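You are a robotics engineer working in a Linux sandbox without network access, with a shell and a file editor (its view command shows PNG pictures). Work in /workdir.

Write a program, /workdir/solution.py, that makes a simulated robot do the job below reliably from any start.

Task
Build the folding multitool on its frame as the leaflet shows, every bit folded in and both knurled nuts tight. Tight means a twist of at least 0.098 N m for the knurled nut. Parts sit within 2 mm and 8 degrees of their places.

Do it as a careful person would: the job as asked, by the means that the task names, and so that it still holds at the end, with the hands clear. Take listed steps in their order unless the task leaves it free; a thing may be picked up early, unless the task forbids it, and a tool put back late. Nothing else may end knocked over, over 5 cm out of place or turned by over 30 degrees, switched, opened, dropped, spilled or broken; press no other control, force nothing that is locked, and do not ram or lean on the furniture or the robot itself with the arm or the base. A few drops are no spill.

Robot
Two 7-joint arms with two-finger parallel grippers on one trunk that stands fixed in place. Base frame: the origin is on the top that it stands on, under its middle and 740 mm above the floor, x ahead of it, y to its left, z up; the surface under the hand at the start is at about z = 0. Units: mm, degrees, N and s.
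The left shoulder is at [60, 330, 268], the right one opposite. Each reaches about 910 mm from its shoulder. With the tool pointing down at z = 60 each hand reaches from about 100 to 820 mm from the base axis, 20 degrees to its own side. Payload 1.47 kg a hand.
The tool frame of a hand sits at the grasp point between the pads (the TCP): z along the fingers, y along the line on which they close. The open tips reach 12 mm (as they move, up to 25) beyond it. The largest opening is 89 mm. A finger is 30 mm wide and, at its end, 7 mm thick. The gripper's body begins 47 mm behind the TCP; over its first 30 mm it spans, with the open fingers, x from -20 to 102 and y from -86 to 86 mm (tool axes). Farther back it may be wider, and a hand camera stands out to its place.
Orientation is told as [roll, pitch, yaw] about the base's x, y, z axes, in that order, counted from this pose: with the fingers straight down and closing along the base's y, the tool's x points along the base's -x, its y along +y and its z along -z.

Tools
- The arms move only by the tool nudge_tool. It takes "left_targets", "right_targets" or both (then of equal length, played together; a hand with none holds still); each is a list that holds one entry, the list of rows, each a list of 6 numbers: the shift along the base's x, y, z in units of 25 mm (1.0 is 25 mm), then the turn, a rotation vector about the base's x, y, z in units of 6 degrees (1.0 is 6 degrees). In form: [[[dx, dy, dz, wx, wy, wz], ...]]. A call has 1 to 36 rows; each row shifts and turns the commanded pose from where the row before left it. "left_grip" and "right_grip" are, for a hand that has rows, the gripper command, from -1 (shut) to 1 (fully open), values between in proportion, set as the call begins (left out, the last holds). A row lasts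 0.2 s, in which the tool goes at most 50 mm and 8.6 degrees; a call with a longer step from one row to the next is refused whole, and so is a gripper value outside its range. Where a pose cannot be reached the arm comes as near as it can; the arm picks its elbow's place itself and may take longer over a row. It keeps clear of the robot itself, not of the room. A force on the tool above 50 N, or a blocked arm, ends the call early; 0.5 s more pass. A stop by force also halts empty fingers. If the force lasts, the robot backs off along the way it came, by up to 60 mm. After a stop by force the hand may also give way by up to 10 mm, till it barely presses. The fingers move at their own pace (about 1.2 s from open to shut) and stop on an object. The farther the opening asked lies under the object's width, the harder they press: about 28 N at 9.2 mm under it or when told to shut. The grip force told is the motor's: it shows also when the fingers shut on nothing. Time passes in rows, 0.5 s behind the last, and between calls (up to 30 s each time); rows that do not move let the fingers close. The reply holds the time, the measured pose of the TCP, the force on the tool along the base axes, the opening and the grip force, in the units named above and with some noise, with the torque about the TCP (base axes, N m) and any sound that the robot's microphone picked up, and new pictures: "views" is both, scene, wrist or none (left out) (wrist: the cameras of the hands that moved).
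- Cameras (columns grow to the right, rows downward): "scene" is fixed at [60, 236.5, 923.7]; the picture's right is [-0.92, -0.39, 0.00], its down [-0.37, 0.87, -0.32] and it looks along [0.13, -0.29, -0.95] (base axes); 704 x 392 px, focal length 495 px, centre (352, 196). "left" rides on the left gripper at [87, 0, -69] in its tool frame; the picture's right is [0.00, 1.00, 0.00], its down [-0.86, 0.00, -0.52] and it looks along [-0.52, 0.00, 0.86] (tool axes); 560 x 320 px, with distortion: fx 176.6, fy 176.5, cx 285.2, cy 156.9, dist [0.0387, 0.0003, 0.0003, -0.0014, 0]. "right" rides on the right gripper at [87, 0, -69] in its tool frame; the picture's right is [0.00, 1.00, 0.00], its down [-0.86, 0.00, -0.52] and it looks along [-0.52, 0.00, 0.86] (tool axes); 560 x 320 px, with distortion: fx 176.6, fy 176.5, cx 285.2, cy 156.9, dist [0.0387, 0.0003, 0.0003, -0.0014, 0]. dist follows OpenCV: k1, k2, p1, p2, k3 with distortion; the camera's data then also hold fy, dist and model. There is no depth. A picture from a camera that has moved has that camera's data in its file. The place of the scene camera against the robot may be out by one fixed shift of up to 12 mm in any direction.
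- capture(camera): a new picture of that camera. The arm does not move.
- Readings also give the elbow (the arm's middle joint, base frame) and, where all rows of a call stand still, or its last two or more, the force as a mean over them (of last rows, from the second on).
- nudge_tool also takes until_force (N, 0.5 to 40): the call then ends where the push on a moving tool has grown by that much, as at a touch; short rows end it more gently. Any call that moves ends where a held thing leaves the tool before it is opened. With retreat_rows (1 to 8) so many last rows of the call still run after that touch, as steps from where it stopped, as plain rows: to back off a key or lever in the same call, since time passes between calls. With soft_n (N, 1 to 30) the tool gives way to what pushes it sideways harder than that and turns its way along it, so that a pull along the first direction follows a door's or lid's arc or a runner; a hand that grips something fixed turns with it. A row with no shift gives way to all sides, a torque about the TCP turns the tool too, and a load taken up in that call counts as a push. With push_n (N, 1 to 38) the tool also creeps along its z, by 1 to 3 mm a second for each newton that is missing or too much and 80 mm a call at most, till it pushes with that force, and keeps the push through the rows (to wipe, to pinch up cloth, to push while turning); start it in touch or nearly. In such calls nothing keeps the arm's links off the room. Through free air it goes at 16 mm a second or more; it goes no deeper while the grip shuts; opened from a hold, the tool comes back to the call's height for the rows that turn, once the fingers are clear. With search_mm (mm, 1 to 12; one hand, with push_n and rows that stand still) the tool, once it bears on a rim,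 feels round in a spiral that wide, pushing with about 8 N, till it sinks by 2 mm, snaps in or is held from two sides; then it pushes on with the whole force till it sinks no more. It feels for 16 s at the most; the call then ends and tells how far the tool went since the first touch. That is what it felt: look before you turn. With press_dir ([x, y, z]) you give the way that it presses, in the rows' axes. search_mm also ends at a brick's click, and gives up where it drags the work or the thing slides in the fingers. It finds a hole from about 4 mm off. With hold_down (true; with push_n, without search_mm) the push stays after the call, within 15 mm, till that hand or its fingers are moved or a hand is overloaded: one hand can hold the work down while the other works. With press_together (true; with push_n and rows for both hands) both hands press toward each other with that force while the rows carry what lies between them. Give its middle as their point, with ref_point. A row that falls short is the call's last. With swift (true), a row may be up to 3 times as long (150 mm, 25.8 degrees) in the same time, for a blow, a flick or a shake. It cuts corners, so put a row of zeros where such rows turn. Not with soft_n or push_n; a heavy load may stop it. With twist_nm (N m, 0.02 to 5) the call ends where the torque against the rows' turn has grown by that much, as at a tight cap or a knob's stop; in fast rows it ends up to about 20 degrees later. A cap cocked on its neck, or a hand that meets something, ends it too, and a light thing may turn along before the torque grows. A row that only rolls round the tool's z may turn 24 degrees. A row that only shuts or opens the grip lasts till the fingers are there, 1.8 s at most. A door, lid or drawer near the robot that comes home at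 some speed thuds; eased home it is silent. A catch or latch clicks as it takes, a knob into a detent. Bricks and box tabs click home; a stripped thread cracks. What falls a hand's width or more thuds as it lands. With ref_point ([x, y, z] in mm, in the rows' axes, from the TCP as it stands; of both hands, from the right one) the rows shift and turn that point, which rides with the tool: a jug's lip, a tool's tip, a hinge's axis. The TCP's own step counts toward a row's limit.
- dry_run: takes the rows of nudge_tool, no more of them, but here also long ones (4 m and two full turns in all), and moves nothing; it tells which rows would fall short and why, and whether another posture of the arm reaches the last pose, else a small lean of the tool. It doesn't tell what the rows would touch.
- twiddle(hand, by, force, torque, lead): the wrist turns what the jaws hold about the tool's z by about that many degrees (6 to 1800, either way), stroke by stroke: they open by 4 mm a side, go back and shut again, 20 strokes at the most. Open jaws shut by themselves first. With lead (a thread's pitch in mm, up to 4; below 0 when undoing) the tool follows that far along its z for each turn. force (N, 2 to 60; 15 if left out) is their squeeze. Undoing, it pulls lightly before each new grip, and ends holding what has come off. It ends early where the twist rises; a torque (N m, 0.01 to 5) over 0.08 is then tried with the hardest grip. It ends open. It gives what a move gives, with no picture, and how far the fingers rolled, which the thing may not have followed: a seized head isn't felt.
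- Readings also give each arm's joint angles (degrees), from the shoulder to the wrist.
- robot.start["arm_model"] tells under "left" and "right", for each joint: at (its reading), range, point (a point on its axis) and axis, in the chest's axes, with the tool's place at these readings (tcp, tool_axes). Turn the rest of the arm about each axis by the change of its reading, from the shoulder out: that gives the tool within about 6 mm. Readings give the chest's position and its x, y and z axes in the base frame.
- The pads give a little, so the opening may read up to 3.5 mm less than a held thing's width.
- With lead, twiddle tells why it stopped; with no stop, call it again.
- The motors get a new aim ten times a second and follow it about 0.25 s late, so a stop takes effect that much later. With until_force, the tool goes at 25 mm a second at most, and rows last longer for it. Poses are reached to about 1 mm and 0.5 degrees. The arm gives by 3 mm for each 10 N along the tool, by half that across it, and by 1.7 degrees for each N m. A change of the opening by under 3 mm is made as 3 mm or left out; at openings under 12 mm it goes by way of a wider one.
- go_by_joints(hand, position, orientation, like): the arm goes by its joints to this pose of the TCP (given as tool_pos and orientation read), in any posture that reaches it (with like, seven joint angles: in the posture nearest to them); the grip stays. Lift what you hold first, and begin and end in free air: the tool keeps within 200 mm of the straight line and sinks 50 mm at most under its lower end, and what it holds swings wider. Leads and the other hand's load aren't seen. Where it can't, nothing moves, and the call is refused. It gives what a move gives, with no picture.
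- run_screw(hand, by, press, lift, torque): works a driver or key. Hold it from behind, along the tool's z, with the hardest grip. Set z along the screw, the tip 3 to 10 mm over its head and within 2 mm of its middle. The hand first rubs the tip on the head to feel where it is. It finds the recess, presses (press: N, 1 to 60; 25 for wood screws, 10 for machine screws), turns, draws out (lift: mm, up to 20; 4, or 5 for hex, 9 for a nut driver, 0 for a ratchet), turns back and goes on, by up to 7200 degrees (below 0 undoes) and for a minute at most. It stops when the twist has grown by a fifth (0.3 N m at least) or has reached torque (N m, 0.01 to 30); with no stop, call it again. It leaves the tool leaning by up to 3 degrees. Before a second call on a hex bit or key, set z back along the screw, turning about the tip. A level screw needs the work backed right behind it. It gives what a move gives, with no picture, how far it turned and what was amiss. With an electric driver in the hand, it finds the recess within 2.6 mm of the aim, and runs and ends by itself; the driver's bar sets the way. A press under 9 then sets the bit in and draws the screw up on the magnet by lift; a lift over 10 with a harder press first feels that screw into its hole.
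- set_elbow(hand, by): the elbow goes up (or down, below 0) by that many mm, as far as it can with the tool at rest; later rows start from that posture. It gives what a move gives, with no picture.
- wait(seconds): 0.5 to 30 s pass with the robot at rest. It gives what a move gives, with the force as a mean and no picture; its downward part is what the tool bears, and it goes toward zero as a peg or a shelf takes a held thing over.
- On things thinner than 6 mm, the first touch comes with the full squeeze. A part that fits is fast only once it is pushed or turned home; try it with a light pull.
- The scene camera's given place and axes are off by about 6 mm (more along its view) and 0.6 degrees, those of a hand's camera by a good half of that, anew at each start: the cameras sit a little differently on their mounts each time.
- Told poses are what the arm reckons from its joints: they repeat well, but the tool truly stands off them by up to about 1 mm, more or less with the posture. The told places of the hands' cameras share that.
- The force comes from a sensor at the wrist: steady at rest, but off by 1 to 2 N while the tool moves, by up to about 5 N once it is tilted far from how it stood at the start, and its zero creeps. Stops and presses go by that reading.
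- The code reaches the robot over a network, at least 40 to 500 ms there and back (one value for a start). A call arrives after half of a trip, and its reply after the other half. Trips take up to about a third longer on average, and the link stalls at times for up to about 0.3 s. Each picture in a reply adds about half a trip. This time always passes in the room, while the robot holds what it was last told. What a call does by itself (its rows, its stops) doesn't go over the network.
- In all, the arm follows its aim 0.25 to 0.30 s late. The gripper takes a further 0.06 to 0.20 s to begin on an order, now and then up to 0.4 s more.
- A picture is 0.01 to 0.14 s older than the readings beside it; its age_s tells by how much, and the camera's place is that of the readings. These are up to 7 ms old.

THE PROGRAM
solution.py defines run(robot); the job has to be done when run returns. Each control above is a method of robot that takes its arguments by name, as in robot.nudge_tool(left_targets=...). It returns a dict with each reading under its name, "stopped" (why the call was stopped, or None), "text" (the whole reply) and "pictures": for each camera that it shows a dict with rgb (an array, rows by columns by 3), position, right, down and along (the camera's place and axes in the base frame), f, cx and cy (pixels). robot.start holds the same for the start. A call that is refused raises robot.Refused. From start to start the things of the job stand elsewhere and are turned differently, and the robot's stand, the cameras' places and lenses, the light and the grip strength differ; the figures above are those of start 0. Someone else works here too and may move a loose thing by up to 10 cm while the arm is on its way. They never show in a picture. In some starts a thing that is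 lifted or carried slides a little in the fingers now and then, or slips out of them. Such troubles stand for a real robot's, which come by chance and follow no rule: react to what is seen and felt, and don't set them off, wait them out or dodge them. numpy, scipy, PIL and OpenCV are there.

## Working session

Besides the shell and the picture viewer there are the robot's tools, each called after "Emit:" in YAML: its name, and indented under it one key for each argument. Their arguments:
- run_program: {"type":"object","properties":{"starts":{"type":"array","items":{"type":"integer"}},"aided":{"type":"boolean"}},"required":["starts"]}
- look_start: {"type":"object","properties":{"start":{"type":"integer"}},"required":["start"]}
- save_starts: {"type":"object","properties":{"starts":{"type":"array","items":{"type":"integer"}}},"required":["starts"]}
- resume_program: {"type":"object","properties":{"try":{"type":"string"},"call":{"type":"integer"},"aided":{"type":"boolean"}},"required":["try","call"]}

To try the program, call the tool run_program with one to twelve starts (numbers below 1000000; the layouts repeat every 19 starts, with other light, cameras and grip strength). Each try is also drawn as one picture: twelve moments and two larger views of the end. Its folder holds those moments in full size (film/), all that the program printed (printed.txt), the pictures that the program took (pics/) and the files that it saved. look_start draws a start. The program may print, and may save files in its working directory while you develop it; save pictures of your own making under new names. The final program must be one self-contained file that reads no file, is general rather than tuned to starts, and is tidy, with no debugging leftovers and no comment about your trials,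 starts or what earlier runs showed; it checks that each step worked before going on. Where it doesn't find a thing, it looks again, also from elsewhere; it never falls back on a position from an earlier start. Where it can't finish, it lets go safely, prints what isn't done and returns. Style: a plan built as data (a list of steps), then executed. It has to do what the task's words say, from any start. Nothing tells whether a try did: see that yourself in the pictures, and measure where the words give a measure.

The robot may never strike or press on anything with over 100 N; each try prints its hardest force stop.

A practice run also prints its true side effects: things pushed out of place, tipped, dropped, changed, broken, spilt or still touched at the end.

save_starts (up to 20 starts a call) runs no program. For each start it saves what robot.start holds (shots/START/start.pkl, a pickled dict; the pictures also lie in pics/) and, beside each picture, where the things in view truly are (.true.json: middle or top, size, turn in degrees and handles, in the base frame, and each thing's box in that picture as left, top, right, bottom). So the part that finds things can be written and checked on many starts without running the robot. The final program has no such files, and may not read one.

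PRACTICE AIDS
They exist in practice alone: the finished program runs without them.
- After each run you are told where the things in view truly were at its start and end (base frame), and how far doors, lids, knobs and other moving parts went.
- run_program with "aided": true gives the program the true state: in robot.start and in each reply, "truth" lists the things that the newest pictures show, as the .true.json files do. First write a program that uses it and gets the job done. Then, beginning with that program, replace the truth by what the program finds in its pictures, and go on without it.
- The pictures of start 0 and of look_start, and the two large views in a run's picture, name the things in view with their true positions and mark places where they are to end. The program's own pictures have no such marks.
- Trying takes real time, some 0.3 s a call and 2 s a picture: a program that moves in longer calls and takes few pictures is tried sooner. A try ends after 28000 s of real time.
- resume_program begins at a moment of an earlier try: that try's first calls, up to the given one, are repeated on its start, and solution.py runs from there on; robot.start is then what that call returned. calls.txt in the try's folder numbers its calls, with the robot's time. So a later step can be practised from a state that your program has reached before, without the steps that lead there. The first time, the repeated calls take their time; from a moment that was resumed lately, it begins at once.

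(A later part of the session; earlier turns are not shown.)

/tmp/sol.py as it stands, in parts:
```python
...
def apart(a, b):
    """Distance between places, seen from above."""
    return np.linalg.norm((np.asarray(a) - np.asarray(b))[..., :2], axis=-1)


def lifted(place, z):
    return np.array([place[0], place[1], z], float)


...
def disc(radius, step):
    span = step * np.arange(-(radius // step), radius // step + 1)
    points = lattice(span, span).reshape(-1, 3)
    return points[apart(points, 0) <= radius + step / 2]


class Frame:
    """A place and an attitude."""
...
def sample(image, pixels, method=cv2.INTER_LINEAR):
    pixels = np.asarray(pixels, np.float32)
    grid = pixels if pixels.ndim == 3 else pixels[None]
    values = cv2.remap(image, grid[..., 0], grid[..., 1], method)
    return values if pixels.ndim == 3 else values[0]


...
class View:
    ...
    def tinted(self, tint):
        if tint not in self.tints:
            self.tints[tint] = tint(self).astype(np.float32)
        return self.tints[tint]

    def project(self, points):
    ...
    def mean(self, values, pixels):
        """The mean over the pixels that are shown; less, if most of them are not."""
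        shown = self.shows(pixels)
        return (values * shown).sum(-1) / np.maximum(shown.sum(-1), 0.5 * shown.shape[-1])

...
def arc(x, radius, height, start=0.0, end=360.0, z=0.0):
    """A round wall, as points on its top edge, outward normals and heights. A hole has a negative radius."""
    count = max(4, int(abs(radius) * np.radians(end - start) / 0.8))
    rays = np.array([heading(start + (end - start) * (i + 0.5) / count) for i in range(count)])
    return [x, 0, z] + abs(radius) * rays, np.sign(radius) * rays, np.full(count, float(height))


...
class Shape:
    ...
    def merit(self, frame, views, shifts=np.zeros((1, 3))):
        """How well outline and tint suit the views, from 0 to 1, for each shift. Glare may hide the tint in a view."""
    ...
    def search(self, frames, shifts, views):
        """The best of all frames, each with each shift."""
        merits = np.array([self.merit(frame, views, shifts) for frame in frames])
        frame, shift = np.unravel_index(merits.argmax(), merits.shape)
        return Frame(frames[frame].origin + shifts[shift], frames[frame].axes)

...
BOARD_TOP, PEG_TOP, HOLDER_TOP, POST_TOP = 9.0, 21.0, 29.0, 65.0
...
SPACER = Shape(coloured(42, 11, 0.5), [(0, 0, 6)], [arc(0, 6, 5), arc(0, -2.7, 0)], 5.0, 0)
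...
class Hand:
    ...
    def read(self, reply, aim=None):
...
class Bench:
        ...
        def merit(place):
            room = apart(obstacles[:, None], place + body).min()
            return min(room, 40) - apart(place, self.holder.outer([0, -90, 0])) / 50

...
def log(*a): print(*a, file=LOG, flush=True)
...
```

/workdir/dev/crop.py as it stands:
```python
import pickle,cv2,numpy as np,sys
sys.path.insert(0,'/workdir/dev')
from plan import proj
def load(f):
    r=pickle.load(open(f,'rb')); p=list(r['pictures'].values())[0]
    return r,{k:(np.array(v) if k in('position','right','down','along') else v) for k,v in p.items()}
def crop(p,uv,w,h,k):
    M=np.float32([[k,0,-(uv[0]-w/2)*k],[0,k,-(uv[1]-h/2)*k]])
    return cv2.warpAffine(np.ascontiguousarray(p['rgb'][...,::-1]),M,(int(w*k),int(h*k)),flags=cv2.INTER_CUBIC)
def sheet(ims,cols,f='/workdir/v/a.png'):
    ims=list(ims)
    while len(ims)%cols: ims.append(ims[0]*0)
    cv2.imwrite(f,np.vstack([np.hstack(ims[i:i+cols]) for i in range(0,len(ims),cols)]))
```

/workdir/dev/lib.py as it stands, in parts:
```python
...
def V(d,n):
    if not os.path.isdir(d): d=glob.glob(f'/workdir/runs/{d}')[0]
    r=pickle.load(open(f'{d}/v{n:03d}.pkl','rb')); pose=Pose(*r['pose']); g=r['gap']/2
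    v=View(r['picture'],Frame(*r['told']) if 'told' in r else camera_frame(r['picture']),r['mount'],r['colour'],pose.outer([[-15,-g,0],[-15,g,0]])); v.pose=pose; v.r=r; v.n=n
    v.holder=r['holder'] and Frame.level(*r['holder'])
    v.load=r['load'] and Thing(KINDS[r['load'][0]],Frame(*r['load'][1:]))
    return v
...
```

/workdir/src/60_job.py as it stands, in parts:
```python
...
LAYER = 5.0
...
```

```bash
cd /workdir; grep -h "^SEARCH" runs/03[5-9]*/log.txt runs/04[01]*/log.txt | sed 's/(left hand)//; s/(right hand)//; s/\[".*since/ since/' | awk '{k=$2" "$7" "$8" "$9; c[k]++} END{for(k in c) print c[k],k}' | cut -c1-100; for f in runs/03[5-9]*/log.txt runs/04[01]*/log.txt; do grep -n "^SEARCH" $f | grep -v "it sank" | cut -d: -f1 | while read n; do echo "--- $f $n"; sed -n "$((n-2)),$((n+4))p" $f | sed 's/ E \[.*J \[[^]]*\]//; s/\["[a-z]* joints allow[^"]*",//; s/ M \[[^]]*\]//' | cut -c1-150; done; done | head -150
```

```text
1 None [0.6, -0.2, -0.3]',
1 None [-0.1, -0.3, -0.1]']
1 None [0.0, -0.5, 0.1]',
1 None [0.5, -0.1, -1.0]']
72 stopped it sank and
1 None [-0.7, -1.0, -4.2]']
1 None [0.3, -0.1, -0.7]']
1 None [0.5, -0.1, -0.1]']
1 None [0.4, -0.6, -0.1]']
1 None [0.9, 0.1, 0.1]']
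1 None [0.6, -0.3, -1.3]']
1 None [-0.3, -0.3, -4.0]']
1 None [0.3, -0.2, -0.4]']
1 None [-0.3, 0.8, -1.3]']
1 None [1.0, -1.3, 0.0]']
1 None [-0.2, -0.5, 0.1]']
1 None [-0.2, -0.3, 0.0]']
1 None [-1.0, -1.6, 0.0]']
1 None [0.0, -0.2, -0.1]',
1 None [-0.1, -0.2, -0.4]']
1 None [-0.1, -0.5, -1.2]']
--- runs/038_start57/log.txt 350
    r t508 [260.9 -41.7  63.2] -90.0 [-0.   0.1] F [-0.3, -0.9, -0.3] g 12.1 28.0 stopped in row 4 (right hand): the force on the tool changed by as m
    r t527 [260.4 -41.5  38.7] -90.7 [ 0.7 -0.2] F [0.3, 1.1, 4.8] g 12.1 28.6 
SEARCH None  'the right tool went since the first touch: [0.0, -0.5, 0.1]', 'head pan, tilt: [-8.1, 65.3]']
ON spacer miss [  0.02   0.08 -25.6 ]
    r t529 [260.1 -42.   38.8] -89.8 [ 0.2 -0.4] F [0.4, 0.7, 3.3] g 12.1 27.7 
    r t530 [259.9 -42.2  38.8] -89.7 [ 0.2 -0.3] F [0.2, 0.2, 3.7] g 12.1 28.5 
    r t532 [259.9 -42.2  38.8] -89.7 [ 0.2 -0.3] F [0.1, 0.0, 3.7] g 12.1 27.3 
--- runs/038_start57/log.txt 617
    r t894 [260.4  -3.9  57.4] -90.3 [ 0.3 -0.2] F [-1.3, -3.3, 6.4] g 16.0 27.6 
    r t912 [260.5  -4.8  53.5] -90.7 [-0.  -0.2] F [-1.7, 1.2, 6.3] g 16.0 27.8 
SEARCH None  'the right tool went since the first touch: [0.0, -0.2, -0.1]', 'head pan, tilt: [-8.1, 65.3]']
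    r t913 [260.3  -5.5  53.9] -90.3 [ 0.1 -0.2] F [-1.2, 2.5, 3.3] g 16.0 28.0 
    r t915 [260.4  -5.6  53.9] -90.2 [ 0.1 -0.2] F [-1.0, 2.4, 3.4] g 16.0 28.2 
    r t916 [260.2  -5.6  53.7] -90.2 [ 0.1 -0.3] F [-1.1, 1.1, 5.1] g 16.0 27.5 
    r t918 [260.2  -5.5  53.7] -90.2 [ 0.1 -0.3] F [-0.9, 1.3, 5.2] g 16.0 27.8 
--- runs/038_start60/log.txt 602
    r t912 [260.4   8.7  63.3] -89.9 [-0.   0.1] F [-0.3, -0.3, 0.6] g 12.0 27.9 stopped in row 4 (right hand): the force on the tool changed by as mu
    r t930 [260.5   8.4  48.7] -90.7 [ 0.5 -0.2] F [1.5, -0.8, 8.1] g 12.0 27.7 
SEARCH None  'the right tool went since the first touch: [-0.2, -0.3, 0.0]']
ON spacer miss [  0.81  -0.21 -15.7 ]
    r t932 [260.1   8.2  48.7] -89.7 [ 0.3 -0.1] F [0.3, -0.4, 6.4] g 12.0 28.2 
    r t933 [260.    8.2  48.7] -89.7 [ 0.3 -0.1] F [0.1, 0.0, 6.4] g 12.0 27.9 
EASE [ 0.26 -0.34] dt 2 True
--- runs/038_start75/log.txt 483
    l t628 [260.9 -17.9  57.3] 89.9 [-0.1  0.3] F [-0.4, 0.2, -0.1] g 12.0 21.7 stopped in row 3 (left hand): the force on the tool changed by as much
    l t646 [261.  -17.8  43.7] 89.2 [ 0.2 -0.3] F [-2.0, 4.9, 8.4] g 12.0 22.0 
SEARCH None  'the left tool went since the first touch: [-0.1, -0.3, -0.1]']
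    l t647 [261.  -17.8  43.9] 90.1 [ 0.2 -0.2] F [-1.7, 3.0, 5.7] g 12.0 22.3 
    l t648 [261.  -17.8  43.9] 90.1 [ 0.2 -0.2] F [-1.7, 3.2, 5.3] g 12.0 21.8 
    l t650 [260.9 -17.9  43.9] 90.1 [ 0.1 -0.3] F [-0.9, 1.4, 4.8] g 12.0 22.1 
    l t651 [260.9 -17.9  43.9] 90.1 [ 0.1 -0.3] F [-0.8, 1.3, 4.8] g 12.0 21.9 
--- runs/039_start70/log.txt 621
    r t900 [311.1  95.9  58.1] -89.6 [-0.   0.1] F [-1.8, -2.5, 7.0] g 16.0 27.9 
    r t917 [310.8  95.9  53.8] -90.3 [ 0.5 -0.1] F [-1.6, 1.7, 7.1] g 16.0 27.7 
SEARCH None  'the right tool went since the first touch: [-0.3, -0.3, -4.0]']
    r t918 [310.5  95.1  54. ] -89.8 [ 0.6 -0.2] F [-0.9, 2.9, 5.3] g 16.0 27.7 
    r t920 [310.6  94.8  54. ] -89.8 [ 0.6 -0.2] F [-0.8, 2.4, 5.4] g 16.0 27.5 
    r t922 [310.6  94.8  53.9] -89.8 [ 0.5 -0.2] F [-1.5, 1.2, 6.3] g 16.0 27.9 
    r t923 [310.6  94.8  53.9] -89.8 [ 0.5 -0.2] F [-1.3, 1.1, 6.0] g 16.0 27.9 
--- runs/039_start75/log.txt 308
    r t403 [260.9 -17.2  57.7] -269.9 [-0.2  0.1] F [0.5, -0.6, -0.1] g 13.5 21.7 stopped in row 4 (right hand): the force on the tool changed by as m
    r t422 [260.6 -17.6  37.1] -269.8 [ 0.5 -0.3] F [0.2, 0.8, 6.7] g 13.5 22.4 
SEARCH None  'the right tool went since the first touch: [-0.1, -0.5, -1.2]']
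    r t423 [259.4 -18.1  37.6] -269.9 [ 0.5 -0.1] F [2.8, 2.9, 0.1] g 13.5 22.2 
    r t424 [259.4 -18.1  37.6] -269.9 [ 0.5 -0.1] F [2.9, 2.8, 0.1] g 13.5 22.0 
    r t426 [259.4 -18.1  37.6] -269.9 [ 0.5 -0.1] F [2.6, 2.7, 0.2] g 13.5 22.1 
    r t427 [259.7 -18.1  37.4] -269.8 [0.4 0. ] F [1.1, 2.7, 0.6] g 13.5 22.4 
--- runs/040_start57/log.txt 559
    l t807 [260.5 -44.   63.2] 89.9 [-0.1 -0.1] F [-0.6, 2.1, 7.0] g 12.1 27.8 
    l t825 [260.9 -43.7  49.4] 89.2 [-0.1 -0.1] F [-1.6, 3.9, 10.5] g 12.1 28.1 
SEARCH None  'the left tool went since the first touch: [0.6, -0.2, -0.3]', 'head pan, tilt: [-8.1, 65.3]']
ON spacer miss [  1.01   0.   -14.6 ]
    l t826 [260.9 -43.9  49.4] 89.1 [-0.1 -0.1] F [-1.9, 3.7, 10.7] g 12.1 28.1 
    l t828 [260.9 -43.9  49.4] 89.1 [-0.1 -0.1] F [-2.1, 3.9, 10.5] g 12.1 28.1 
    l t829 [261.  -44.1  49.4] 90.1 [ 0.  -0.1] F [-1.6, 4.4, 10.5] g 12.1 28.2 
--- runs/040_start60/log.txt 387
    r t596 [260.8   9.3  64.3] -90.0 [ 0.  -0.1] F [-0.1, -0.3, 1.3] g 12.0 27.7 stopped in row 4 (right hand): the force on the tool changed by as mu
    r t614 [262.    7.8  64.1] -88.6 [0.5 0. ] F [-0.4, 2.0, 7.2] g 12.0 27.8 
SEARCH None  'the right tool went since the first touch: [1.0, -1.3, 0.0]']
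    r t616 [261.9   9.3  63.5] -89.5 [0.7 0.1] F [-1.8, 1.7, 13.9] g 12.0 27.8 
    r t617 [262.1   9.4  60. ] -89.5 [0.7 0. ] F [-1.3, 1.5, 13.6] g 12.0 27.8 
ON spacer miss [ 1.63  0.69 -4.3 ]
    r t620 [261.4   9.   44.4] -89.4 [0.6 0. ] F [-2.7, 1.4, 14.4] g 11.2 28.0 
--- runs/040_start60/log.txt 598
    r t929 [260.    9.8  64.5] -89.7 [0.1 0.1] F [-0.1, -0.3, 1.4] g 12.0 27.4 stopped in row 5 (right hand): the force on the tool changed by as much
    r t947 [259.9  10.8  63.1] -90.3 [ 0.2 -0.4] F [0.0, 1.6, 10.3] g 12.0 28.0 
SEARCH None  'the right tool went since the first touch: [-0.3, 0.8, -1.3]']
    r t948 [260.1  10.9  61.6] -90.3 [ 0.1 -0.3] F [-1.1, 0.6, 12.4] g 12.0 28.2 
    r t950 [260.2  11.1  59.9] -89.8 [ 0.3 -0.3] F [-0.1, 1.5, 10.1] g 12.0 28.5 
ON spacer miss [ 0.32  2.12 -4.2 ]
    r t951 [260.   11.1  54.1] -90.1 [ 0.4 -0.4] F [-0.3, 0.7, 12.3] g 11.6 27.7 
--- runs/040_start66/log.txt 370
    r t612 [260.7 -91.3  58. ] -90.1 [-0.4  0. ] F [-0.3, -0.5, 0.6] g 12.1 27.6 stopped in row 4 (right hand): the force on the tool changed by as mu
    r t631 [259.5 -92.7  38.9] -90.2 [ 0.5 -0.6] F [2.8, 3.4, 9.8] g 12.1 27.9 
SEARCH None  'the right tool went since the first touch: [-1.0, -1.6, 0.0]']
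    r t632 [259.4 -92.7  39. ] -89.8 [ 0.4 -0.7] F [3.3, 4.4, 7.5] g 12.1 28.0 
    r t634 [259.3 -92.7  38.9] -89.8 [ 0.4 -0.7] F [3.3, 4.4, 7.6] g 12.1 27.9 
    r t636 [259.3 -92.7  38.9] -89.8 [ 0.4 -0.7] F [3.2, 4.4, 7.5] g 12.1 28.7 
    r t637 [259.3 -92.7  38.9] -89.8 [ 0.4 -0.7] F [3.3, 4.4, 7.5] g 12.1 28.4 
--- runs/040_start66/log.txt 469
    l t782 [260.7 -18.6  64.1] 89.9 [ 0.1 -0. ] F [0.0, 1.1, -0.2] g 12.1 27.5 stopped in row 4 (left hand): the force on the tool changed by as much 
    l t800 [260.5 -19.   43.7] 89.3 [-0.1 -0.4] F [-1.0, 3.5, 7.0] g 12.1 27.5 
SEARCH None  'the left tool went since the first touch: [-0.1, -0.2, -0.4]']
ON spacer miss [  0.39  -0.79 -21.1 ]
    l t802 [260.4 -19.   43.9] 90.1 [-0.1 -0.4] F [0.3, 2.0, 4.1] g 12.1 27.8 
    l t804 [260.4 -19.   43.9] 90.1 [-0.1 -0.4] F [0.3, 2.0, 4.1] g 12.1 27.6 
    l t805 [260.4 -19.   43.9] 90.1 [-0.1 -0.4] F [0.3, 2.1, 4.1] g 12.1 28.1 
--- runs/040_start70/log.txt 640
    r t930 [311.4  95.4  57.7] -89.6 [0. 0.] F [-3.8, -5.7, 12.7] g 16.0 27.8 
    r t948 [310.8  95.1  53.5] -89.9 [ 1.3 -0.7] F [-2.0, -2.0, 10.4] g 16.0 27.3 
SEARCH None  'the right tool went since the first touch: [-0.7, -1.0, -4.2]']
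    r t949 [310.8  95.   53.5] -89.4 [ 1.2 -0.7] F [-2.8, -1.3, 8.9] g 16.0 28.1 
    r t951 [310.8  95.1  53.5] -89.3 [ 1.3 -0.7] F [-2.8, -1.2, 8.7] g 16.0 28.7 
    r t952 [310.6  95.   53.5] -89.3 [ 1.3 -0.7] F [-1.3, 0.2, 6.8] g 16.0 27.7 
    r t954 [310.6  94.9  53.5] -89.3 [ 1.3 -0.7] F [-1.6, 0.1, 6.5] g 16.0 27.4 
--- runs/040_start75/log.txt 399
    l t506 [260.7 -91.6  57.2] 269.5 [ 0.1 -0.1] F [0.1, 0.8, -0.5] g 13.5 21.9 stopped in row 4 (left hand): the force on the tool changed by as much
    l t524 [261.3 -92.   42.2] 270.3 [-0.1 -0.1] F [-2.9, 3.3, 10.3] g 13.5 21.5 
SEARCH None  'the left tool went since the first touch: [0.6, -0.3, -1.3]']
    l t526 [261.2 -91.8  42.4] 269.4 [-0.3 -0.1] F [-0.8, -0.6, 3.3] g 13.5 22.0 
    l t527 [261.2 -91.6  42.4] 269.4 [-0.3 -0.1] F [-1.1, -0.1, 3.5] g 13.5 21.8 
    l t528 [261.2 -91.9  42.4] 269.5 [-0.2 -0.1] F [-1.3, 1.4, 4.5] g 13.5 21.9 
    l t530 [261.1 -91.9  42.3] 269.5 [-0.3 -0.2] F [-0.2, 0.4, 3.7] g 13.5 22.4 
--- runs/041_start101/log.txt 384
    r t634 [310.8 -42.8  64.7] -89.5 [-0.2 -0.2] F [-0.4, -0.9, 0.3] g 11.9 27.2 stopped in row 4 (right hand): the force on the tool changed by as mu
    r t652 [311.9 -42.5  64.6] -88.4 [ 0.3 -0.4] F [-2.2, 1.3, 8.8] g 11.9 27.0 
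SEARCH None  'the right tool went since the first touch: [0.9, 0.1, 0.1]']
    r t654 [313.1 -41.4  63.3] -89.4 [ 0.5 -0.3] F [-2.9, 1.1, 13.5] g 11.9 26.2 
    r t655 [312.6 -41.7  60.1] -89.4 [ 0.5 -0.3] F [-2.3, 1.9, 11.2] g 11.9 26.8 
ON spacer miss [ 2.42  1.51 -4.6 ]
    r t659 [311.3 -43.7  40.5] -89.4 [ 0.4 -0.1] F [-0.4, 2.3, 0.5] g 11.6 27.0 stopped in row 11 (right hand): the force on the tool changed by as mu
--- runs/041_start102/log.txt 390
    l t470 [261.  -91.7  57.6] 270.2 [-0.3 -0.2] F [-0.2, 0.8, -0.5] g 13.5 26.7 stopped in row 4 (left hand): the force on the tool changed by as muc
    l t488 [261.1 -92.3  42.8] 269.4 [-0.4 -0.1] F [-2.9, 2.7, 8.1] g 13.5 27.0 
SEARCH None  'the left tool went since the first touch: [0.5, -0.1, -1.0]']
    l t489 [261.  -92.2  42.9] 270.4 [-0.5 -0.1] F [-1.9, 0.7, 4.1] g 13.5 27.1 
    l t491 [261.1 -92.3  42.9] 270.4 [-0.5 -0.1] F [-1.8, 0.7, 4.0] g 13.5 27.0 
    l t492 [261.1 -92.3  42.9] 270.4 [-0.5 -0.1] F [-1.8, 0.6, 3.9] g 13.5 27.0 
    l t494 [260.9 -92.2  42.9] 270.4 [-0.6 -0.2] F [-0.8, -0.5, 3.0] g 13.5 26.4 
--- runs/041_start109/log.txt 347
    r t527 [261.  -91.3  57.5] -90.3 [-0.4  0. ] F [-0.4, -0.7, 0.2] g 12.0 28.0 stopped in row 4 (right hand): the force on the tool changed by as mu
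    r t545 [260.7 -91.5  38.9] -91.3 [ 0.2 -0.2] F [1.0, 0.1, 5.8] g 12.0 28.3 
SEARCH None  'the right tool went since the first touch: [-0.2, -0.5, 0.1]']
    r t547 [260.4 -91.7  39.1] -90.4 [-0.  -0.4] F [0.6, 1.2, 3.8] g 12.0 28.4 
    r t548 [259.8 -91.9  38.9] -90.4 [-0.1 -0.3] F [0.1, 0.7, 4.5] g 12.0 28.0 
    r t550 [259.6 -91.8  38.8] -90.4 [-0.2 -0.3] F [-0.1, -0.8, 5.2] g 12.0 27.6 
    r t552 [259.7 -91.8  38.8] -90.4 [-0.2 -0.3] F [-0.9, 0.2, 4.9] g 12.0 28.3 
--- runs/041_start110/log.txt 527
    r t733 [260.7  82.4  58.1] -90.6 [-0.1  0. ] F [-0.3, 0.1, -0.5] g 13.7 20.3 stopped in row 3 (right hand): the force on the tool changed by as mu
    r t751 [260.8  82.6  48.6] -91.1 [ 0.5 -0.2] F [-2.4, 2.0, 5.2] g 13.7 20.8 
SEARCH None  'the right tool went since the first touch: [0.3, -0.1, -0.7]']
    r t752 [261.   82.2  48.6] -90.2 [0.6 0.1] F [-1.7, 3.0, 2.9] g 13.7 20.8 
    r t754 [260.9  82.   48.5] -90.2 [0.5 0.1] F [-1.7, 3.0, 2.9] g 13.7 20.4 
    r t755 [260.9  82.   48.5] -90.2 [0.5 0.1] F [-1.8, 2.9, 2.9] g 13.7 21.4 
    r t757 [260.9  82.   48.5] -90.2 [0.5 0.1] F [-1.7, 2.8, 3.0] g 13.7 20.9 
--- runs/041_start113/log.txt 393
    l t512 [260.6 -91.8  57.9] 269.1 [0. 0.] F [-0.1, 0.3, 0.0] g 13.7 28.4 stopped in row 4 (left hand): the force on the tool changed by as much as 
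    l t530 [261.1 -92.1  43.3] 268.2 [ 0.1 -0.3] F [-2.6, 3.2, 9.4] g 13.7 28.5 
SEARCH None  'the left tool went since the first touch: [0.3, -0.2, -0.4]']
    l t531 [261.1 -92.2  43.4] 269.2 [ 0.1 -0.2] F [-1.9, 2.7, 7.2] g 13.7 27.9 
    l t532 [261.1 -92.2  43.4] 269.2 [-0.  -0.2] F [-1.9, 2.4, 7.3] g 13.7 27.2 
    l t534 [261.1 -92.2  43.4] 269.2 [-0.  -0.2] F [-1.9, 2.4, 7.2] g 13.7 27.2 
    l t535 [261.  -92.1  43.4] 269.2 [-0.1 -0.3] F [-1.0, 1.0, 6.5] g 13.7 28.2 
--- runs/041_start97/log.txt 262
    r t342 [311.   82.9  64.4] -89.9 [ 0.2 -0.1] F [-0.5, -1.2, 7.6] g 12.1 27.9 
    r t358 [311.5  82.6  64.5] -90.5 [ 0.5 -0.1] F [-0.3, -0.1, 6.9] g 12.1 27.7 
SEARCH None  'the right tool went since the first touch: [0.4, -0.6, -0.1]']
    r t360 [311.6  82.5  64.6] -90.0 [ 0.3 -0.1] F [-0.1, 0.5, 0.6] g 12.1 27.9 stopped in row 5 (right hand): the force on the tool changed by as muc
    r t362 [311.1  81.2  64.6] -90.0 [ 0.3 -0.1] F [-0.1, 0.0, 0.9] g 12.1 28.2 stopped in row 5 (right hand): the force on the tool changed by as muc
```

```bash
cd /workdir; cat > dev/t_spacers.py <<'E'
import pickle,glob,sys,numpy as np
for d in sorted(sum((glob.glob('runs/'+p) for p in sys.argv[1:]),[])):
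    fs=sorted(glob.glob(d+'/v*.pkl'))
    if not fs: continue
    for f in fs[::-1]:
        T=pickle.load(open(f,'rb'))['truth']
        if any('frame' in t['name'] for t in T): break
    else: continue
    fr=[t for t in T if 'frame' in t['name']][0]['centre']
    print(d[5:],[tuple(int(round(a)) for a in np.array(t['centre'])-[fr[0],fr[1],0])+(t['tilt'],) for t in T if 'spacer' in t['name']])
E
python3 dev/t_spacers.py '038*' '039*' '040*' '041*'; sed -n 380,402p runs/040_start60/log.txt | sed 's/ E \[.*J \[[^]]*\]//' | cut -c1-150
```

```text
038_start57 [(35, 14, 49, 22), (31, 14, 58, 23), (-27, -13, 18, 22), (-31, -14, 28, 21)]
038_start59 [(0, 36, 37, 0), (0, 37, 47, 0), (0, -37, 52, 0), (0, -37, 32, 0), (0, -37, 42, 0)]
038_start60 [(0, 37, 37, 0), (0, 37, 47, 1), (0, -37, 52, 1), (0, -37, 32, 0), (0, -37, 42, 0)]
038_start62 [(0, 37, 37, 0), (0, 37, 47, 0), (1, -37, 52, 0), (1, -37, 32, 0), (1, -37, 42, 0)]
038_start64 []
038_start66 [(0, 37, 37, 0), (0, 37, 47, 0), (0, -37, 32, 0), (1, -36, 42, 0)]
038_start70 [(-28, 25, 37, 83), (27, -24, 20, 83), (37, -5, 18, 83), (32, -15, 19, 83)]
038_start75 [(15, 34, 32, 120), (6, 36, 27, 120)]
039_start57 [(10, 36, 17, 89), (0, 37, 17, 89), (-9, -37, 17, 89), (12, -38, 17, 89), (1, -37, 17, 89)]
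039_start59 [(0, 37, 37, 0), (0, 37, 47, 0), (0, -37, 52, 0), (0, -37, 32, 0), (0, -37, 42, 0)]
039_start60 [(-1, 37, 37, 0), (-1, 37, 47, 0), (0, -37, 52, 0), (0, -37, 32, 0), (0, -37, 42, 0)]
039_start62 [(0, 37, 37, 0), (0, 37, 47, 0), (0, -37, 52, 0), (0, -37, 32, 0), (0, -37, 42, 0)]
039_start64 []
039_start66 [(7, 37, 39, 137), (0, 37, 31, 137), (-6, -37, 25, 137), (9, -38, 40, 137), (2, -37, 32, 137)]
039_start70 [(0, 38, 37, 0), (0, -36, 32, 0), (0, -37, 42, 0)]
039_start75 []
040_start57 []
040_start59 [(0, 37, 37, 0), (0, 37, 47, 0), (0, -37, 52, 0), (0, -37, 32, 0), (0, -37, 42, 0)]
040_start60 [(0, 37, 37, 0), (0, 37, 47, 0), (-3, -22, 51, 175), (0, -37, 32, 0), (0, -37, 42, 1)]
040_start62 [(0, 37, 37, 0), (0, 37, 47, 0), (0, -37, 52, 0), (0, -37, 32, 0), (0, -37, 42, 0)]
040_start64 []
040_start66 [(0, 37, 37, 0), (0, 37, 47, 0), (0, -37, 32, 0), (0, -37, 42, 0)]
040_start70 [(0, 37, 37, 0), (0, -37, 32, 0), (0, -36, 42, 0)]
040_start75 [(0, 36, 47, 1), (-65, -200, 24, 0)]
041_start101 [(0, 37, 37, 0), (0, 36, 47, 1), (-65, -200, 24, 0), (1, -37, 32, 0), (11, -14, 32, 177)]
041_start102 [(0, 37, 37, 0), (1, 37, 47, 0), (1, -37, 52, 0), (1, -37, 32, 0), (1, -37, 42, 0)]
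041_start103 [(0, 37, 37, 0), (0, 37, 47, 0), (0, -37, 52, 0), (0, -37, 32, 0), (0, -37, 42, 0)]
041_start104 []
041_start106 [(0, 37, 37, 0), (0, 37, 47, 0), (0, -37, 52, 0), (0, -37, 32, 0)]
041_start109 [(0, 37, 37, 0), (0, 37, 47, 0), (1, -37, 52, 0), (1, -37, 32, 0), (1, -37, 42, 0)]
041_start110 [(0, 37, 37, 0), (0, 37, 47, 0), (0, -37, 52, 0), (0, -37, 32, 0), (0, -37, 42, 0)]
041_start112 []
041_start113 [(0, 37, 37, 0), (0, 37, 47, 0), (1, -37, 32, 0), (1, -37, 42, 0)]
041_start96 [(0, -38, 32, 0)]
041_start97 [(0, 37, 37, 0), (0, 37, 47, 0), (1, -37, 52, 0), (1, -37, 32, 0), (1, -37, 42, 0)]
041_start99 []
    r t588 [260.1   8.9  75.6] -90.0 [ 0.  -0.1] F [0.2, -0.1, 0.6] M [0.0, 0.03, -0.02] g 12.0 28.2 
    r t589 [260.    8.3  70.1] -90.0 [0. 0.] F [0.0, -0.2, 0.5] M [0.02, -0.01, -0.01] g 12.0 27.8 
    r t591 [260.1   8.4  70.2] -90.0 [ 0.  -0.1] F [0.2, -0.4, 0.4] M [0.05, 0.02, -0.01] g 12.0 28.2 
    r t593 [260.3   8.7  66.8] -90.0 [ 0.  -0.1] F [0.0, -0.2, 0.6] M [0.01, 0.0, 0.0] g 12.0 27.7 
    r t594 [260.6   9.   64.3] -90.0 [ 0.  -0.1] F [0.0, -0.2, 1.2] M [0.03, 0.0, 0.0] g 12.0 28.0 stopped in row 5 (right hand): the force on the too
    r t596 [260.8   9.3  64.3] -90.0 [ 0.  -0.1] F [-0.1, -0.3, 1.3] M [0.0, 0.01, -0.01] g 12.0 27.7 stopped in row 4 (right hand): the force on the 
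    r t614 [262.    7.8  64.1] -88.6 [0.5 0. ] F [-0.4, 2.0, 7.2] M [0.06, 0.04, -0.02] g 12.0 27.8 
SEARCH None ["right joints allow a turn about the tool's z of: [200.0, -140.0]", 'the right tool went since the first touch: [1.0, -1.3, 0.0]']
    r t616 [261.9   9.3  63.5] -89.5 [0.7 0.1] F [-1.8, 1.7, 13.9] M [0.01, 0.14, -0.02] g 12.0 27.8 
    r t617 [262.1   9.4  60. ] -89.5 [0.7 0. ] F [-1.3, 1.5, 13.6] M [0.03, 0.1, -0.01] g 12.0 27.8 
ON spacer miss [ 1.63  0.69 -4.3 ]
    r t620 [261.4   9.   44.4] -89.4 [0.6 0. ] F [-2.7, 1.4, 14.4] M [0.0, 0.05, 0.01] g 11.2 28.0 
    r t622 [261.5   9.2  39.7] -89.4 [0.6 0. ] F [-2.7, 1.3, 14.4] M [0.0, 0.04, -0.01] g 11.2 28.2 
    r t624 [261.5   9.1  39.6] -89.4 [0.6 0. ] F [-2.6, 1.4, 14.3] M [-0.01, 0.04, 0.0] g 11.2 27.4 
    r t626 [261.    9.2  39.5] -89.5 [0.6 0. ] F [-1.6, 0.2, 13.9] M [0.04, 0.05, 0.0] g 11.2 27.4 
    r t627 [261.    9.2  39.5] -89.5 [0.6 0. ] F [-1.8, 0.3, 14.0] M [0.03, 0.03, -0.01] g 11.2 28.0 
    r t629 [261.    9.2  39.5] -89.5 [0.6 0. ] F [-1.6, 0.3, 13.9] M [0.05, 0.06, -0.01] g 11.2 27.9 
    r t631 [260.9   9.3  39.3] -89.5 [0.6 0. ] F [-1.3, 0.6, 13.8] M [-0.03, 0.02, 0.0] g 11.2 28.2 
    r t632 [260.9   9.3  39.3] -89.5 [0.6 0. ] F [-1.3, 0.0, 13.9] M [0.05, 0.02, -0.01] g 11.2 27.7 
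    r t634 [260.4   9.2  39.2] -89.5 [0.6 0. ] F [-0.7, -1.0, 14.0] M [0.02, 0.02, -0.01] g 11.2 27.6 
    r t636 [260.5   9.1  39. ] -89.5 [ 0.6 -0.1] F [-0.7, 0.5, 13.4] M [0.01, 0.0, 0.0] g 11.2 27.4 
EASE [-0.8  0.3] dt 13 True
LETGO spacer foot 39.7 F [-0.7, 0.5, 13.4]
```

```bash
cd /workdir; cat dev/lib.py; sed -n 1,140p src/20_view.py
```

```text
import sys,glob,pickle,time,os
sys.path.insert(0,'/workdir/dev')
exec(''.join(open(f).read() for f in sorted(glob.glob('/workdir/src/*.py'))))
from crop import load,crop,sheet
np.set_printoptions(precision=2,suppress=True,linewidth=170)
def oldview(f,mount=np.zeros(6),bc=None):
    r,p=load(f); h=list(r['pictures'])[0]; s=r['state']
    A=Rotation.from_euler('xyz',s[h+'_orientation'],degrees=True).as_matrix()
    g=s[h+'_finger_gap']/2
    c=Frame(s[h+'_tool_pos'],A).outer([[-15,-g,-25.2],[-15,g,-25.2]])
    return View(p,camera_frame(p),mount,bc,c),r,h
def draw(v,items,c,w,h,k,gamma=1):
    uv=v.project(np.array(c,float)) if len(c)==3 else np.array(c,float)
    im=crop({'rgb':(255*(v.rgb/255)**gamma).astype('u1')},uv,w,h,k)
    for sh,fr in items:
        for q in v.project(sh.contour(fr,v)[0]):
            q=(q-uv+[w/2,h/2])*k
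            if abs(q).max()<5000: cv2.circle(im,(int(q[0]*16),int(q[1]*16)),12,(255,0,255),-1,cv2.LINE_AA,4)
    return im
def V(d,n):
    if not os.path.isdir(d): d=glob.glob(f'/workdir/runs/{d}')[0]
    r=pickle.load(open(f'{d}/v{n:03d}.pkl','rb')); pose=Pose(*r['pose']); g=r['gap']/2
    v=View(r['picture'],Frame(*r['told']) if 'told' in r else camera_frame(r['picture']),r['mount'],r['colour'],pose.outer([[-15,-g,0],[-15,g,0]])); v.pose=pose; v.r=r; v.n=n
    v.holder=r['holder'] and Frame.level(*r['holder'])
    v.load=r['load'] and Thing(KINDS[r['load'][0]],Frame(*r['load'][1:]))
    return v
def full(v): return np.ascontiguousarray(v.rgb[...,::-1].astype('u1'))


# ---------------------------------------------------------------- pictures

BOARD_COLOUR = np.array([96, 110, 100], np.float32)


def sample(image, pixels, method=cv2.INTER_LINEAR):
    pixels = np.asarray(pixels, np.float32)
    grid = pixels if pixels.ndim == 3 else pixels[None]
    values = cv2.remap(image, grid[..., 0], grid[..., 1], method)
    return values if pixels.ndim == 3 else values[0]


def camera_frame(picture):
    axes = np.array([picture[key] for key in ('right', 'down', 'along')], float).T
    return Frame(picture['position'], Rotation.from_matrix(axes).as_matrix())


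class View:
    """One picture with the camera that took it. The mount corrects the camera's told place."""

    def __init__(self, picture, told, mount, board_colour=None, finger_corners=None):
        self.rgb = np.asarray(picture['rgb'], np.float32)
        self.told, self.camera = told, told.moved(mount)
        self.focal = np.array([picture['f'], picture.get('fy', picture['f'])])
        self.centre = np.array([picture['cx'], picture['cy']])
        self.lens = np.zeros(5) if picture.get('dist') is None else picture['dist']
        self.fingers = None if finger_corners is None else self.project(finger_corners)
        self.board_colour = self.greenest_colour() if board_colour is None else board_colour
        smooth = cv2.GaussianBlur(self.rgb, (0, 0), 0.6)
        self.du = cv2.Scharr(smooth, -1, 1, 0) / 32
        self.dv = cv2.Scharr(smooth, -1, 0, 1) / 32
        uu, vv, uv = ((a * b).sum(2) for a, b in ((self.du, self.du), (self.dv, self.dv), (self.du, self.dv)))
        grain = np.sqrt(np.percentile(uu + vv, 40)) + 0.7
        self.sway = np.dstack([uu - vv, 2 * uv]) / (uu + vv + (2.5 * grain) ** 2)[..., None]
        self.tints = {}

    def greenest_colour(self):
        """The colour of the green board, as this camera renders it."""
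        pixels = self.project(lattice(np.arange(80, 460, 4), np.arange(-350, 350, 4)).reshape(-1, 3))
        colours = sample(cv2.blur(self.rgb, (5, 5)), pixels[self.shows(pixels)]) + 1
        warmth = np.log(colours[:, 0] / colours[:, 1])
        return np.median(colours[warmth <= np.percentile(warmth, 10) + 0.1], 0)

    @cached_property
    def hsv(self):
        balanced = cv2.GaussianBlur(self.rgb, (0, 0), 0.7) * (BOARD_COLOUR / self.board_colour)
        return cv2.split(cv2.cvtColor(balanced.astype(np.float32), cv2.COLOR_RGB2HSV))

    @cached_property
    def contrast(self):
        """How much brighter each pixel is than its surroundings, in blue, where board and table are alike."""
        blue = self.rgb[..., 2]
        return np.log((cv2.GaussianBlur(blue, (0, 0), 0.7) + 5) / (cv2.medianBlur(blue.astype(np.uint8), 61) + 5.0))

    def tinted(self, tint):
        if tint not in self.tints:
            self.tints[tint] = tint(self).astype(np.float32)
        return self.tints[tint]

    def project(self, points):
        local = self.camera.inner(points)
        depth = np.maximum(local[..., 2], 1.0)
        x, y = local[..., 0] / depth, local[..., 1] / depth
        k1, k2, p1, p2, k3 = self.lens
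        r = np.minimum(x * x + y * y, 9.0)
        gain = 1 + r * (k1 + r * (k2 + r * k3))
        bent = np.stack([x * gain + 2 * p1 * x * y + p2 * (r + 2 * x * x),
                         y * gain + 2 * p2 * x * y + p1 * (r + 2 * y * y)], -1)
        return np.where((local[..., 2:] > 1) & (r[..., None] < 4), self.centre + self.focal * bent, -999.0)

    def shows(self, pixels):
        """Which pixels lie in the picture and are not covered by the fingers."""
        shown = ((pixels > 3) & (pixels < np.array(self.rgb.shape[1::-1]) - 4)).all(-1)
        if self.fingers is not None:
            u, v = pixels[..., 0], pixels[..., 1]
            between = (u > self.fingers[:, 0].min() + 2) & (u < self.fingers[:, 0].max() - 2) & (v < 280)
            shown &= between | (v < self.fingers[:, 1].min() - 3)
        return shown

    def edges(self, points, tangents):
        """Pixels and normals of edge points."""
        pixels = self.project(points)
        along = self.project(points + 0.1 * tangents) - pixels
        along /= np.maximum(np.linalg.norm(along, axis=-1, keepdims=True), 1e-9)
        return pixels, along[..., ::-1] * [1, -1]

    def agreement(self, pixels, normals):
        """Per edge point: 1 where the picture has an edge that runs the same way, about 0 in clutter."""
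        sway = sample(self.sway, pixels)
        return sway[..., 0] * (normals[..., 0] ** 2 - normals[..., 1] ** 2) + sway[..., 1] * 2 * normals.prod(-1)

    def mean(self, values, pixels):
        """The mean over the pixels that are shown; less, if most of them are not."""
        shown = self.shows(pixels)
        return (values * shown).sum(-1) / np.maximum(shown.sum(-1), 0.5 * shown.shape[-1])

    def snap(self, pixels, normals, reach):
        """The picture's edges next to edge points, and the trust in each."""
        steps = np.arange(-reach - 0.5, reach + 0.6, 0.25)
        line = pixels[:, None] + steps[:, None] * normals[:, None]
        du, dv = (sample(image, line, cv2.INTER_CUBIC) for image in (self.du, self.dv))
        slope = np.linalg.norm(du * normals[:, None, :1] + dv * normals[:, None, 1:], axis=2)
        before, middle, after = slope[:, :-4], slope[:, 2:-2], slope[:, 4:]
        crest = (middle >= slope[:, 1:-3]) & (middle >= slope[:, 3:-1])
        merit = crest * middle * np.exp(-(steps[2:-2] / reach) ** 2)
        best = np.arange(len(pixels)), merit.argmax(1)
        bend = np.minimum(before[best] - 2 * middle[best] + after[best], -1e-6)
        offset = steps[2:-2][best[1]] + np.clip(0.25 * (before[best] - after[best]) / bend, -0.3, 0.3)
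        found = pixels + offset[:, None] * normals
        trust = (merit[best] > 0) * self.shows(pixels) * np.clip(self.agreement(found, normals), 0, 1)
        return found, trust


def ramp(values, low, high):
    return np.clip((values - low) / (high - low), 0, 1)


def coloured(hue, spread, saturation):
    def tint(view):
        return np.exp(-(wrap(view.hsv[0] - hue) / spread) ** 4) * ramp(view.hsv[1], saturation - 0.08, saturation + 0.08)
    return tint


def wooden(view):
    """The holder's wood, with the slot in which the frame lies filled in."""
    return cv2.morphologyEx(coloured(35, 28, 0.22)(view).astype(np.float32), cv2.MORPH_CLOSE, np.ones((19, 19)))


def steely(view):
    return ramp(view.contrast, 0.08, 0.4) * ramp(view.hsv[1], 0.32, 0.2)


def blackish(view):
    greenish = ramp(abs(wrap(view.hsv[0] - 140)), 70, 40) * ramp(view.hsv[1], 0.05, 0.12)
    return ramp(view.contrast, 0.0, -0.35) * ramp(view.hsv[1], 0.35, 0.22) * (1 - 0.7 * greenish)
```

```bash
cd /workdir; cat > dev/t_onpost.py <<'E'
from lib import *
import re
from multiprocessing import Pool
def one(d):
    out=[]; step=None; L=open(d+'/log.txt').read().split('\n')
    for l in L:
        if l.startswith('== '): step=l.split()[1:]
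        m=re.match(r'POST (-?1) \[(.*?)\].* (\d+)$',l)
        if not m or step[0] not in('thread','fold_in') or 'plate' in step: continue
        side=int(m[1]); tip=np.array(m[2].split(),float); v=V(d,int(m[3]))
        if step[0]=='fold_in':
            if side>0: continue
            level,pos=4,True
        elif step[1]=='spacer': level,pos=int(step[-1]),False
        else: level,pos=int(step[-1])-1,True
        if level<0: continue
        top=HOLDER_TOP+(level+1)*LAYER
        near=[t for t in v.r['truth'] if 'spacer' in t['name'] and apart(t['centre'],tip)<4 and abs(t['centre'][2]-top+2)<2.6]
        f=SPACER.search([Frame.level(lifted(tip,top),0)],disc(1.2,0.4),[v])
        ring=sample(v.tinted(SPACER.tint),v.project(lifted(tip,top)+arc(0,4.6,0)[0])).mean()
        out.append((pos,bool(near),float(SPACER.merit(f,[v])[0]),float(ring),level,d[5:],v.n))
    return out
R=sum(Pool(8).map(one,sorted(sum((glob.glob('runs/'+p) for p in ('038*','039*','040*','041*')),[]))),[])
pickle.dump(R,open('/tmp/onpost.pkl','wb'))
for pos in (True,False):
  for level in range(5):
    r=[x for x in R if x[0]==pos and x[4]==level]
    print(pos,level,len(r),'merit',np.percentile([x[2] for x in r],[0,5,50,95,100]),'ring',np.percentile([x[3] for x in r],[0,5,50,95,100]))
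print(*sorted([x for x in R if x[0]],key=lambda x:x[3])[:8],sep='\n')
print(*sorted([x for x in R if not x[0]],key=lambda x:-x[3])[:6],sep='\n')
E
nproc; time python3 dev/t_onpost.py
```

```text
2
True 0 36 merit [0.64 0.65 0.68 0.72 0.74] ring [0.69 0.71 0.95 1.   1.  ]
True 1 36 merit [0.6  0.62 0.7  0.76 0.79] ring [0.2  0.26 0.86 0.98 0.99]
True 2 36 merit [0.28 0.61 0.7  0.76 0.77] ring [0.21 0.89 1.   1.   1.  ]
True 3 34 merit [0.66 0.68 0.76 0.81 0.82] ring [0.31 0.4  0.78 0.98 0.99]
True 4 39 merit [0.48 0.67 0.78 0.83 0.85] ring [0.   0.3  0.77 0.98 1.  ]
False 0 36 merit [0.05 0.07 0.19 0.28 0.29] ring [0. 0. 0. 0. 0.]
False 1 38 merit [0.44 0.48 0.53 0.57 0.58] ring [0. 0. 0. 0. 0.]
False 2 36 merit [0.44 0.46 0.52 0.55 0.55] ring [0. 0. 0. 0. 0.]
False 3 36 merit [0.47 0.49 0.53 0.56 0.58] ring [0. 0. 0. 0. 0.]
False 4 36 merit [0.47 0.47 0.51 0.54 0.57] ring [0. 0. 0. 0. 0.]
(True, False, 0.4757423896892304, 0.0, 4, '040_start60', 63)
(True, True, 0.6595628090398608, 0.20033974945545197, 1, '038_start60', 42)
(True, False, 0.2801989057219135, 0.208987295627594, 2, '041_start101', 50)
(True, True, 0.6292304477003924, 0.24480165541172028, 1, '041_start99', 40)
(True, True, 0.6654253056930775, 0.2713916301727295, 1, '039_start60', 42)
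(True, True, 0.6531647067780835, 0.2828372120857239, 4, '041_start97', 62)
(True, True, 0.6736085155271722, 0.3020566999912262, 4, '041_start103', 84)
(True, True, 0.664892110386805, 0.305103600025177, 3, '041_start99', 54)
(False, False, 0.1678521708682216, 0.0, 0, '038_start57', 30)
(False, False, 0.5732532817387097, 0.0, 1, '038_start57', 37)
(False, False, 0.49851695808177426, 0.0, 2, '038_start57', 44)
(False, False, 0.5792633933207926, 0.0, 3, '038_start57', 51)
(False, False, 0.4938635401426909, 0.0, 4, '038_start57', 59)
(False, False, 0.18560911325183482, 0.0, 0, '038_start59', 30)
real	0m10.865s
user	0m18.740s
sys	0m2.043s
```

```bash
cd /workdir; cat > dev/t_seatreg.py <<'E'
import re,glob,numpy as np,collections
R=collections.defaultdict(list)
P=re.compile(r'\s+([lr]) t\d+ \[(.*?)\] (\S+) \[.*?\] F \[(.*?)\]')
for f in sorted(glob.glob('runs/03[0-9]*/log.txt')+glob.glob('runs/04[01]*/log.txt')):
    seat=None;aim=None;contact=False
    for l in open(f):
        m=P.match(l)
        if m:
            pos=np.array(m[2].split(),float); spin=np.radians(float(m[3])); F=np.array(m[4].split(','),float)
            if seat is not None and aim is None and 'stopped' in l: contact=True
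        m=re.match(r'SEAT (\w+).*?\[(.*?)\] diff \[(.*?)\] yaw (\S+) merit (\S+)',l)
        if m: seat=np.array(m[3].split(),float); aim=None; contact=False; k=m[1] if m[1] in('spacer','nut','plate') else 'bit'
        m=re.match(r'ON .*\[(.*?)\]',l)
        if m: aim=pos-np.array(m[1].split(),float)
        if l.startswith('TROUBLE'): seat=aim=None
        if l.startswith('LETGO') and aim is not None and seat is not None:
            d=pos-aim; R[k].append((seat[0],d[0]*np.cos(spin)+d[1]*np.sin(spin),seat[1],-d[0]*np.sin(spin)+d[1]*np.cos(spin),contact)); seat=aim=None
for k,v in R.items():
    v=np.array(v); print(k,len(v),'x slope',np.polyfit(v[:,0],v[:,1],1).round(2),'corr',np.corrcoef(v[:,0],v[:,1])[0,1].round(2),'sd',v[:,1].std().round(2),'| y slope',np.polyfit(v[:,2],v[:,3],1).round(2),'corr',np.corrcoef(v[:,2],v[:,3])[0,1].round(2),'sd',v[:,3].std().round(2),'contact',v[:,4].mean().round(2))
    for lo,hi in ((-9,-.9),(-.9,-.3),(-.3,.3),(.3,.9),(.9,9)):
        s=(v[:,0]>=lo)&(v[:,0]<hi); s.any() and print('   ',lo,hi,s.sum(),v[s,1].mean().round(2),v[s,4].mean().round(2))
E
python3 dev/t_seatreg.py
```

```text
bit 297 x slope [-0.15 -0.14] corr -0.2 sd 0.4 | y slope [-0.24 -0.  ] corr -0.23 sd 0.34 contact 0.29
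    -9 -0.9 14 0.17 0.14
    -0.9 -0.3 70 -0.07 0.3
    -0.3 0.3 118 -0.13 0.36
    0.3 0.9 78 -0.26 0.28
    0.9 9 17 -0.27 0.0
spacer 298 x slope [-0.07  0.02] corr -0.08 sd 0.4 | y slope [0.04 0.04] corr 0.04 sd 0.33 contact 0.16
    -9 -0.9 9 0.09 0.22
    -0.9 -0.3 18 0.02 0.22
    -0.3 0.3 106 -0.0 0.23
    0.3 0.9 148 0.02 0.11
    0.9 9 17 -0.23 0.06
plate 60 x slope [-0.64 -0.12] corr -0.33 sd 0.59 | y slope [-0.37  0.08] corr -0.23 sd 0.36 contact 0.48
    -9 -0.9 20 0.53 0.55
    -0.9 -0.3 35 0.33 0.49
    -0.3 0.3 5 -0.22 0.2
nut 4 x slope [ -4.04 -29.87] corr -0.09 sd 9.35 | y slope [ 3.09 90.02] corr 0.7 sd 0.79 contact 1.0
    -0.3 0.3 3 -32.04 1.0
    0.3 0.9 1 -26.95 1.0
```

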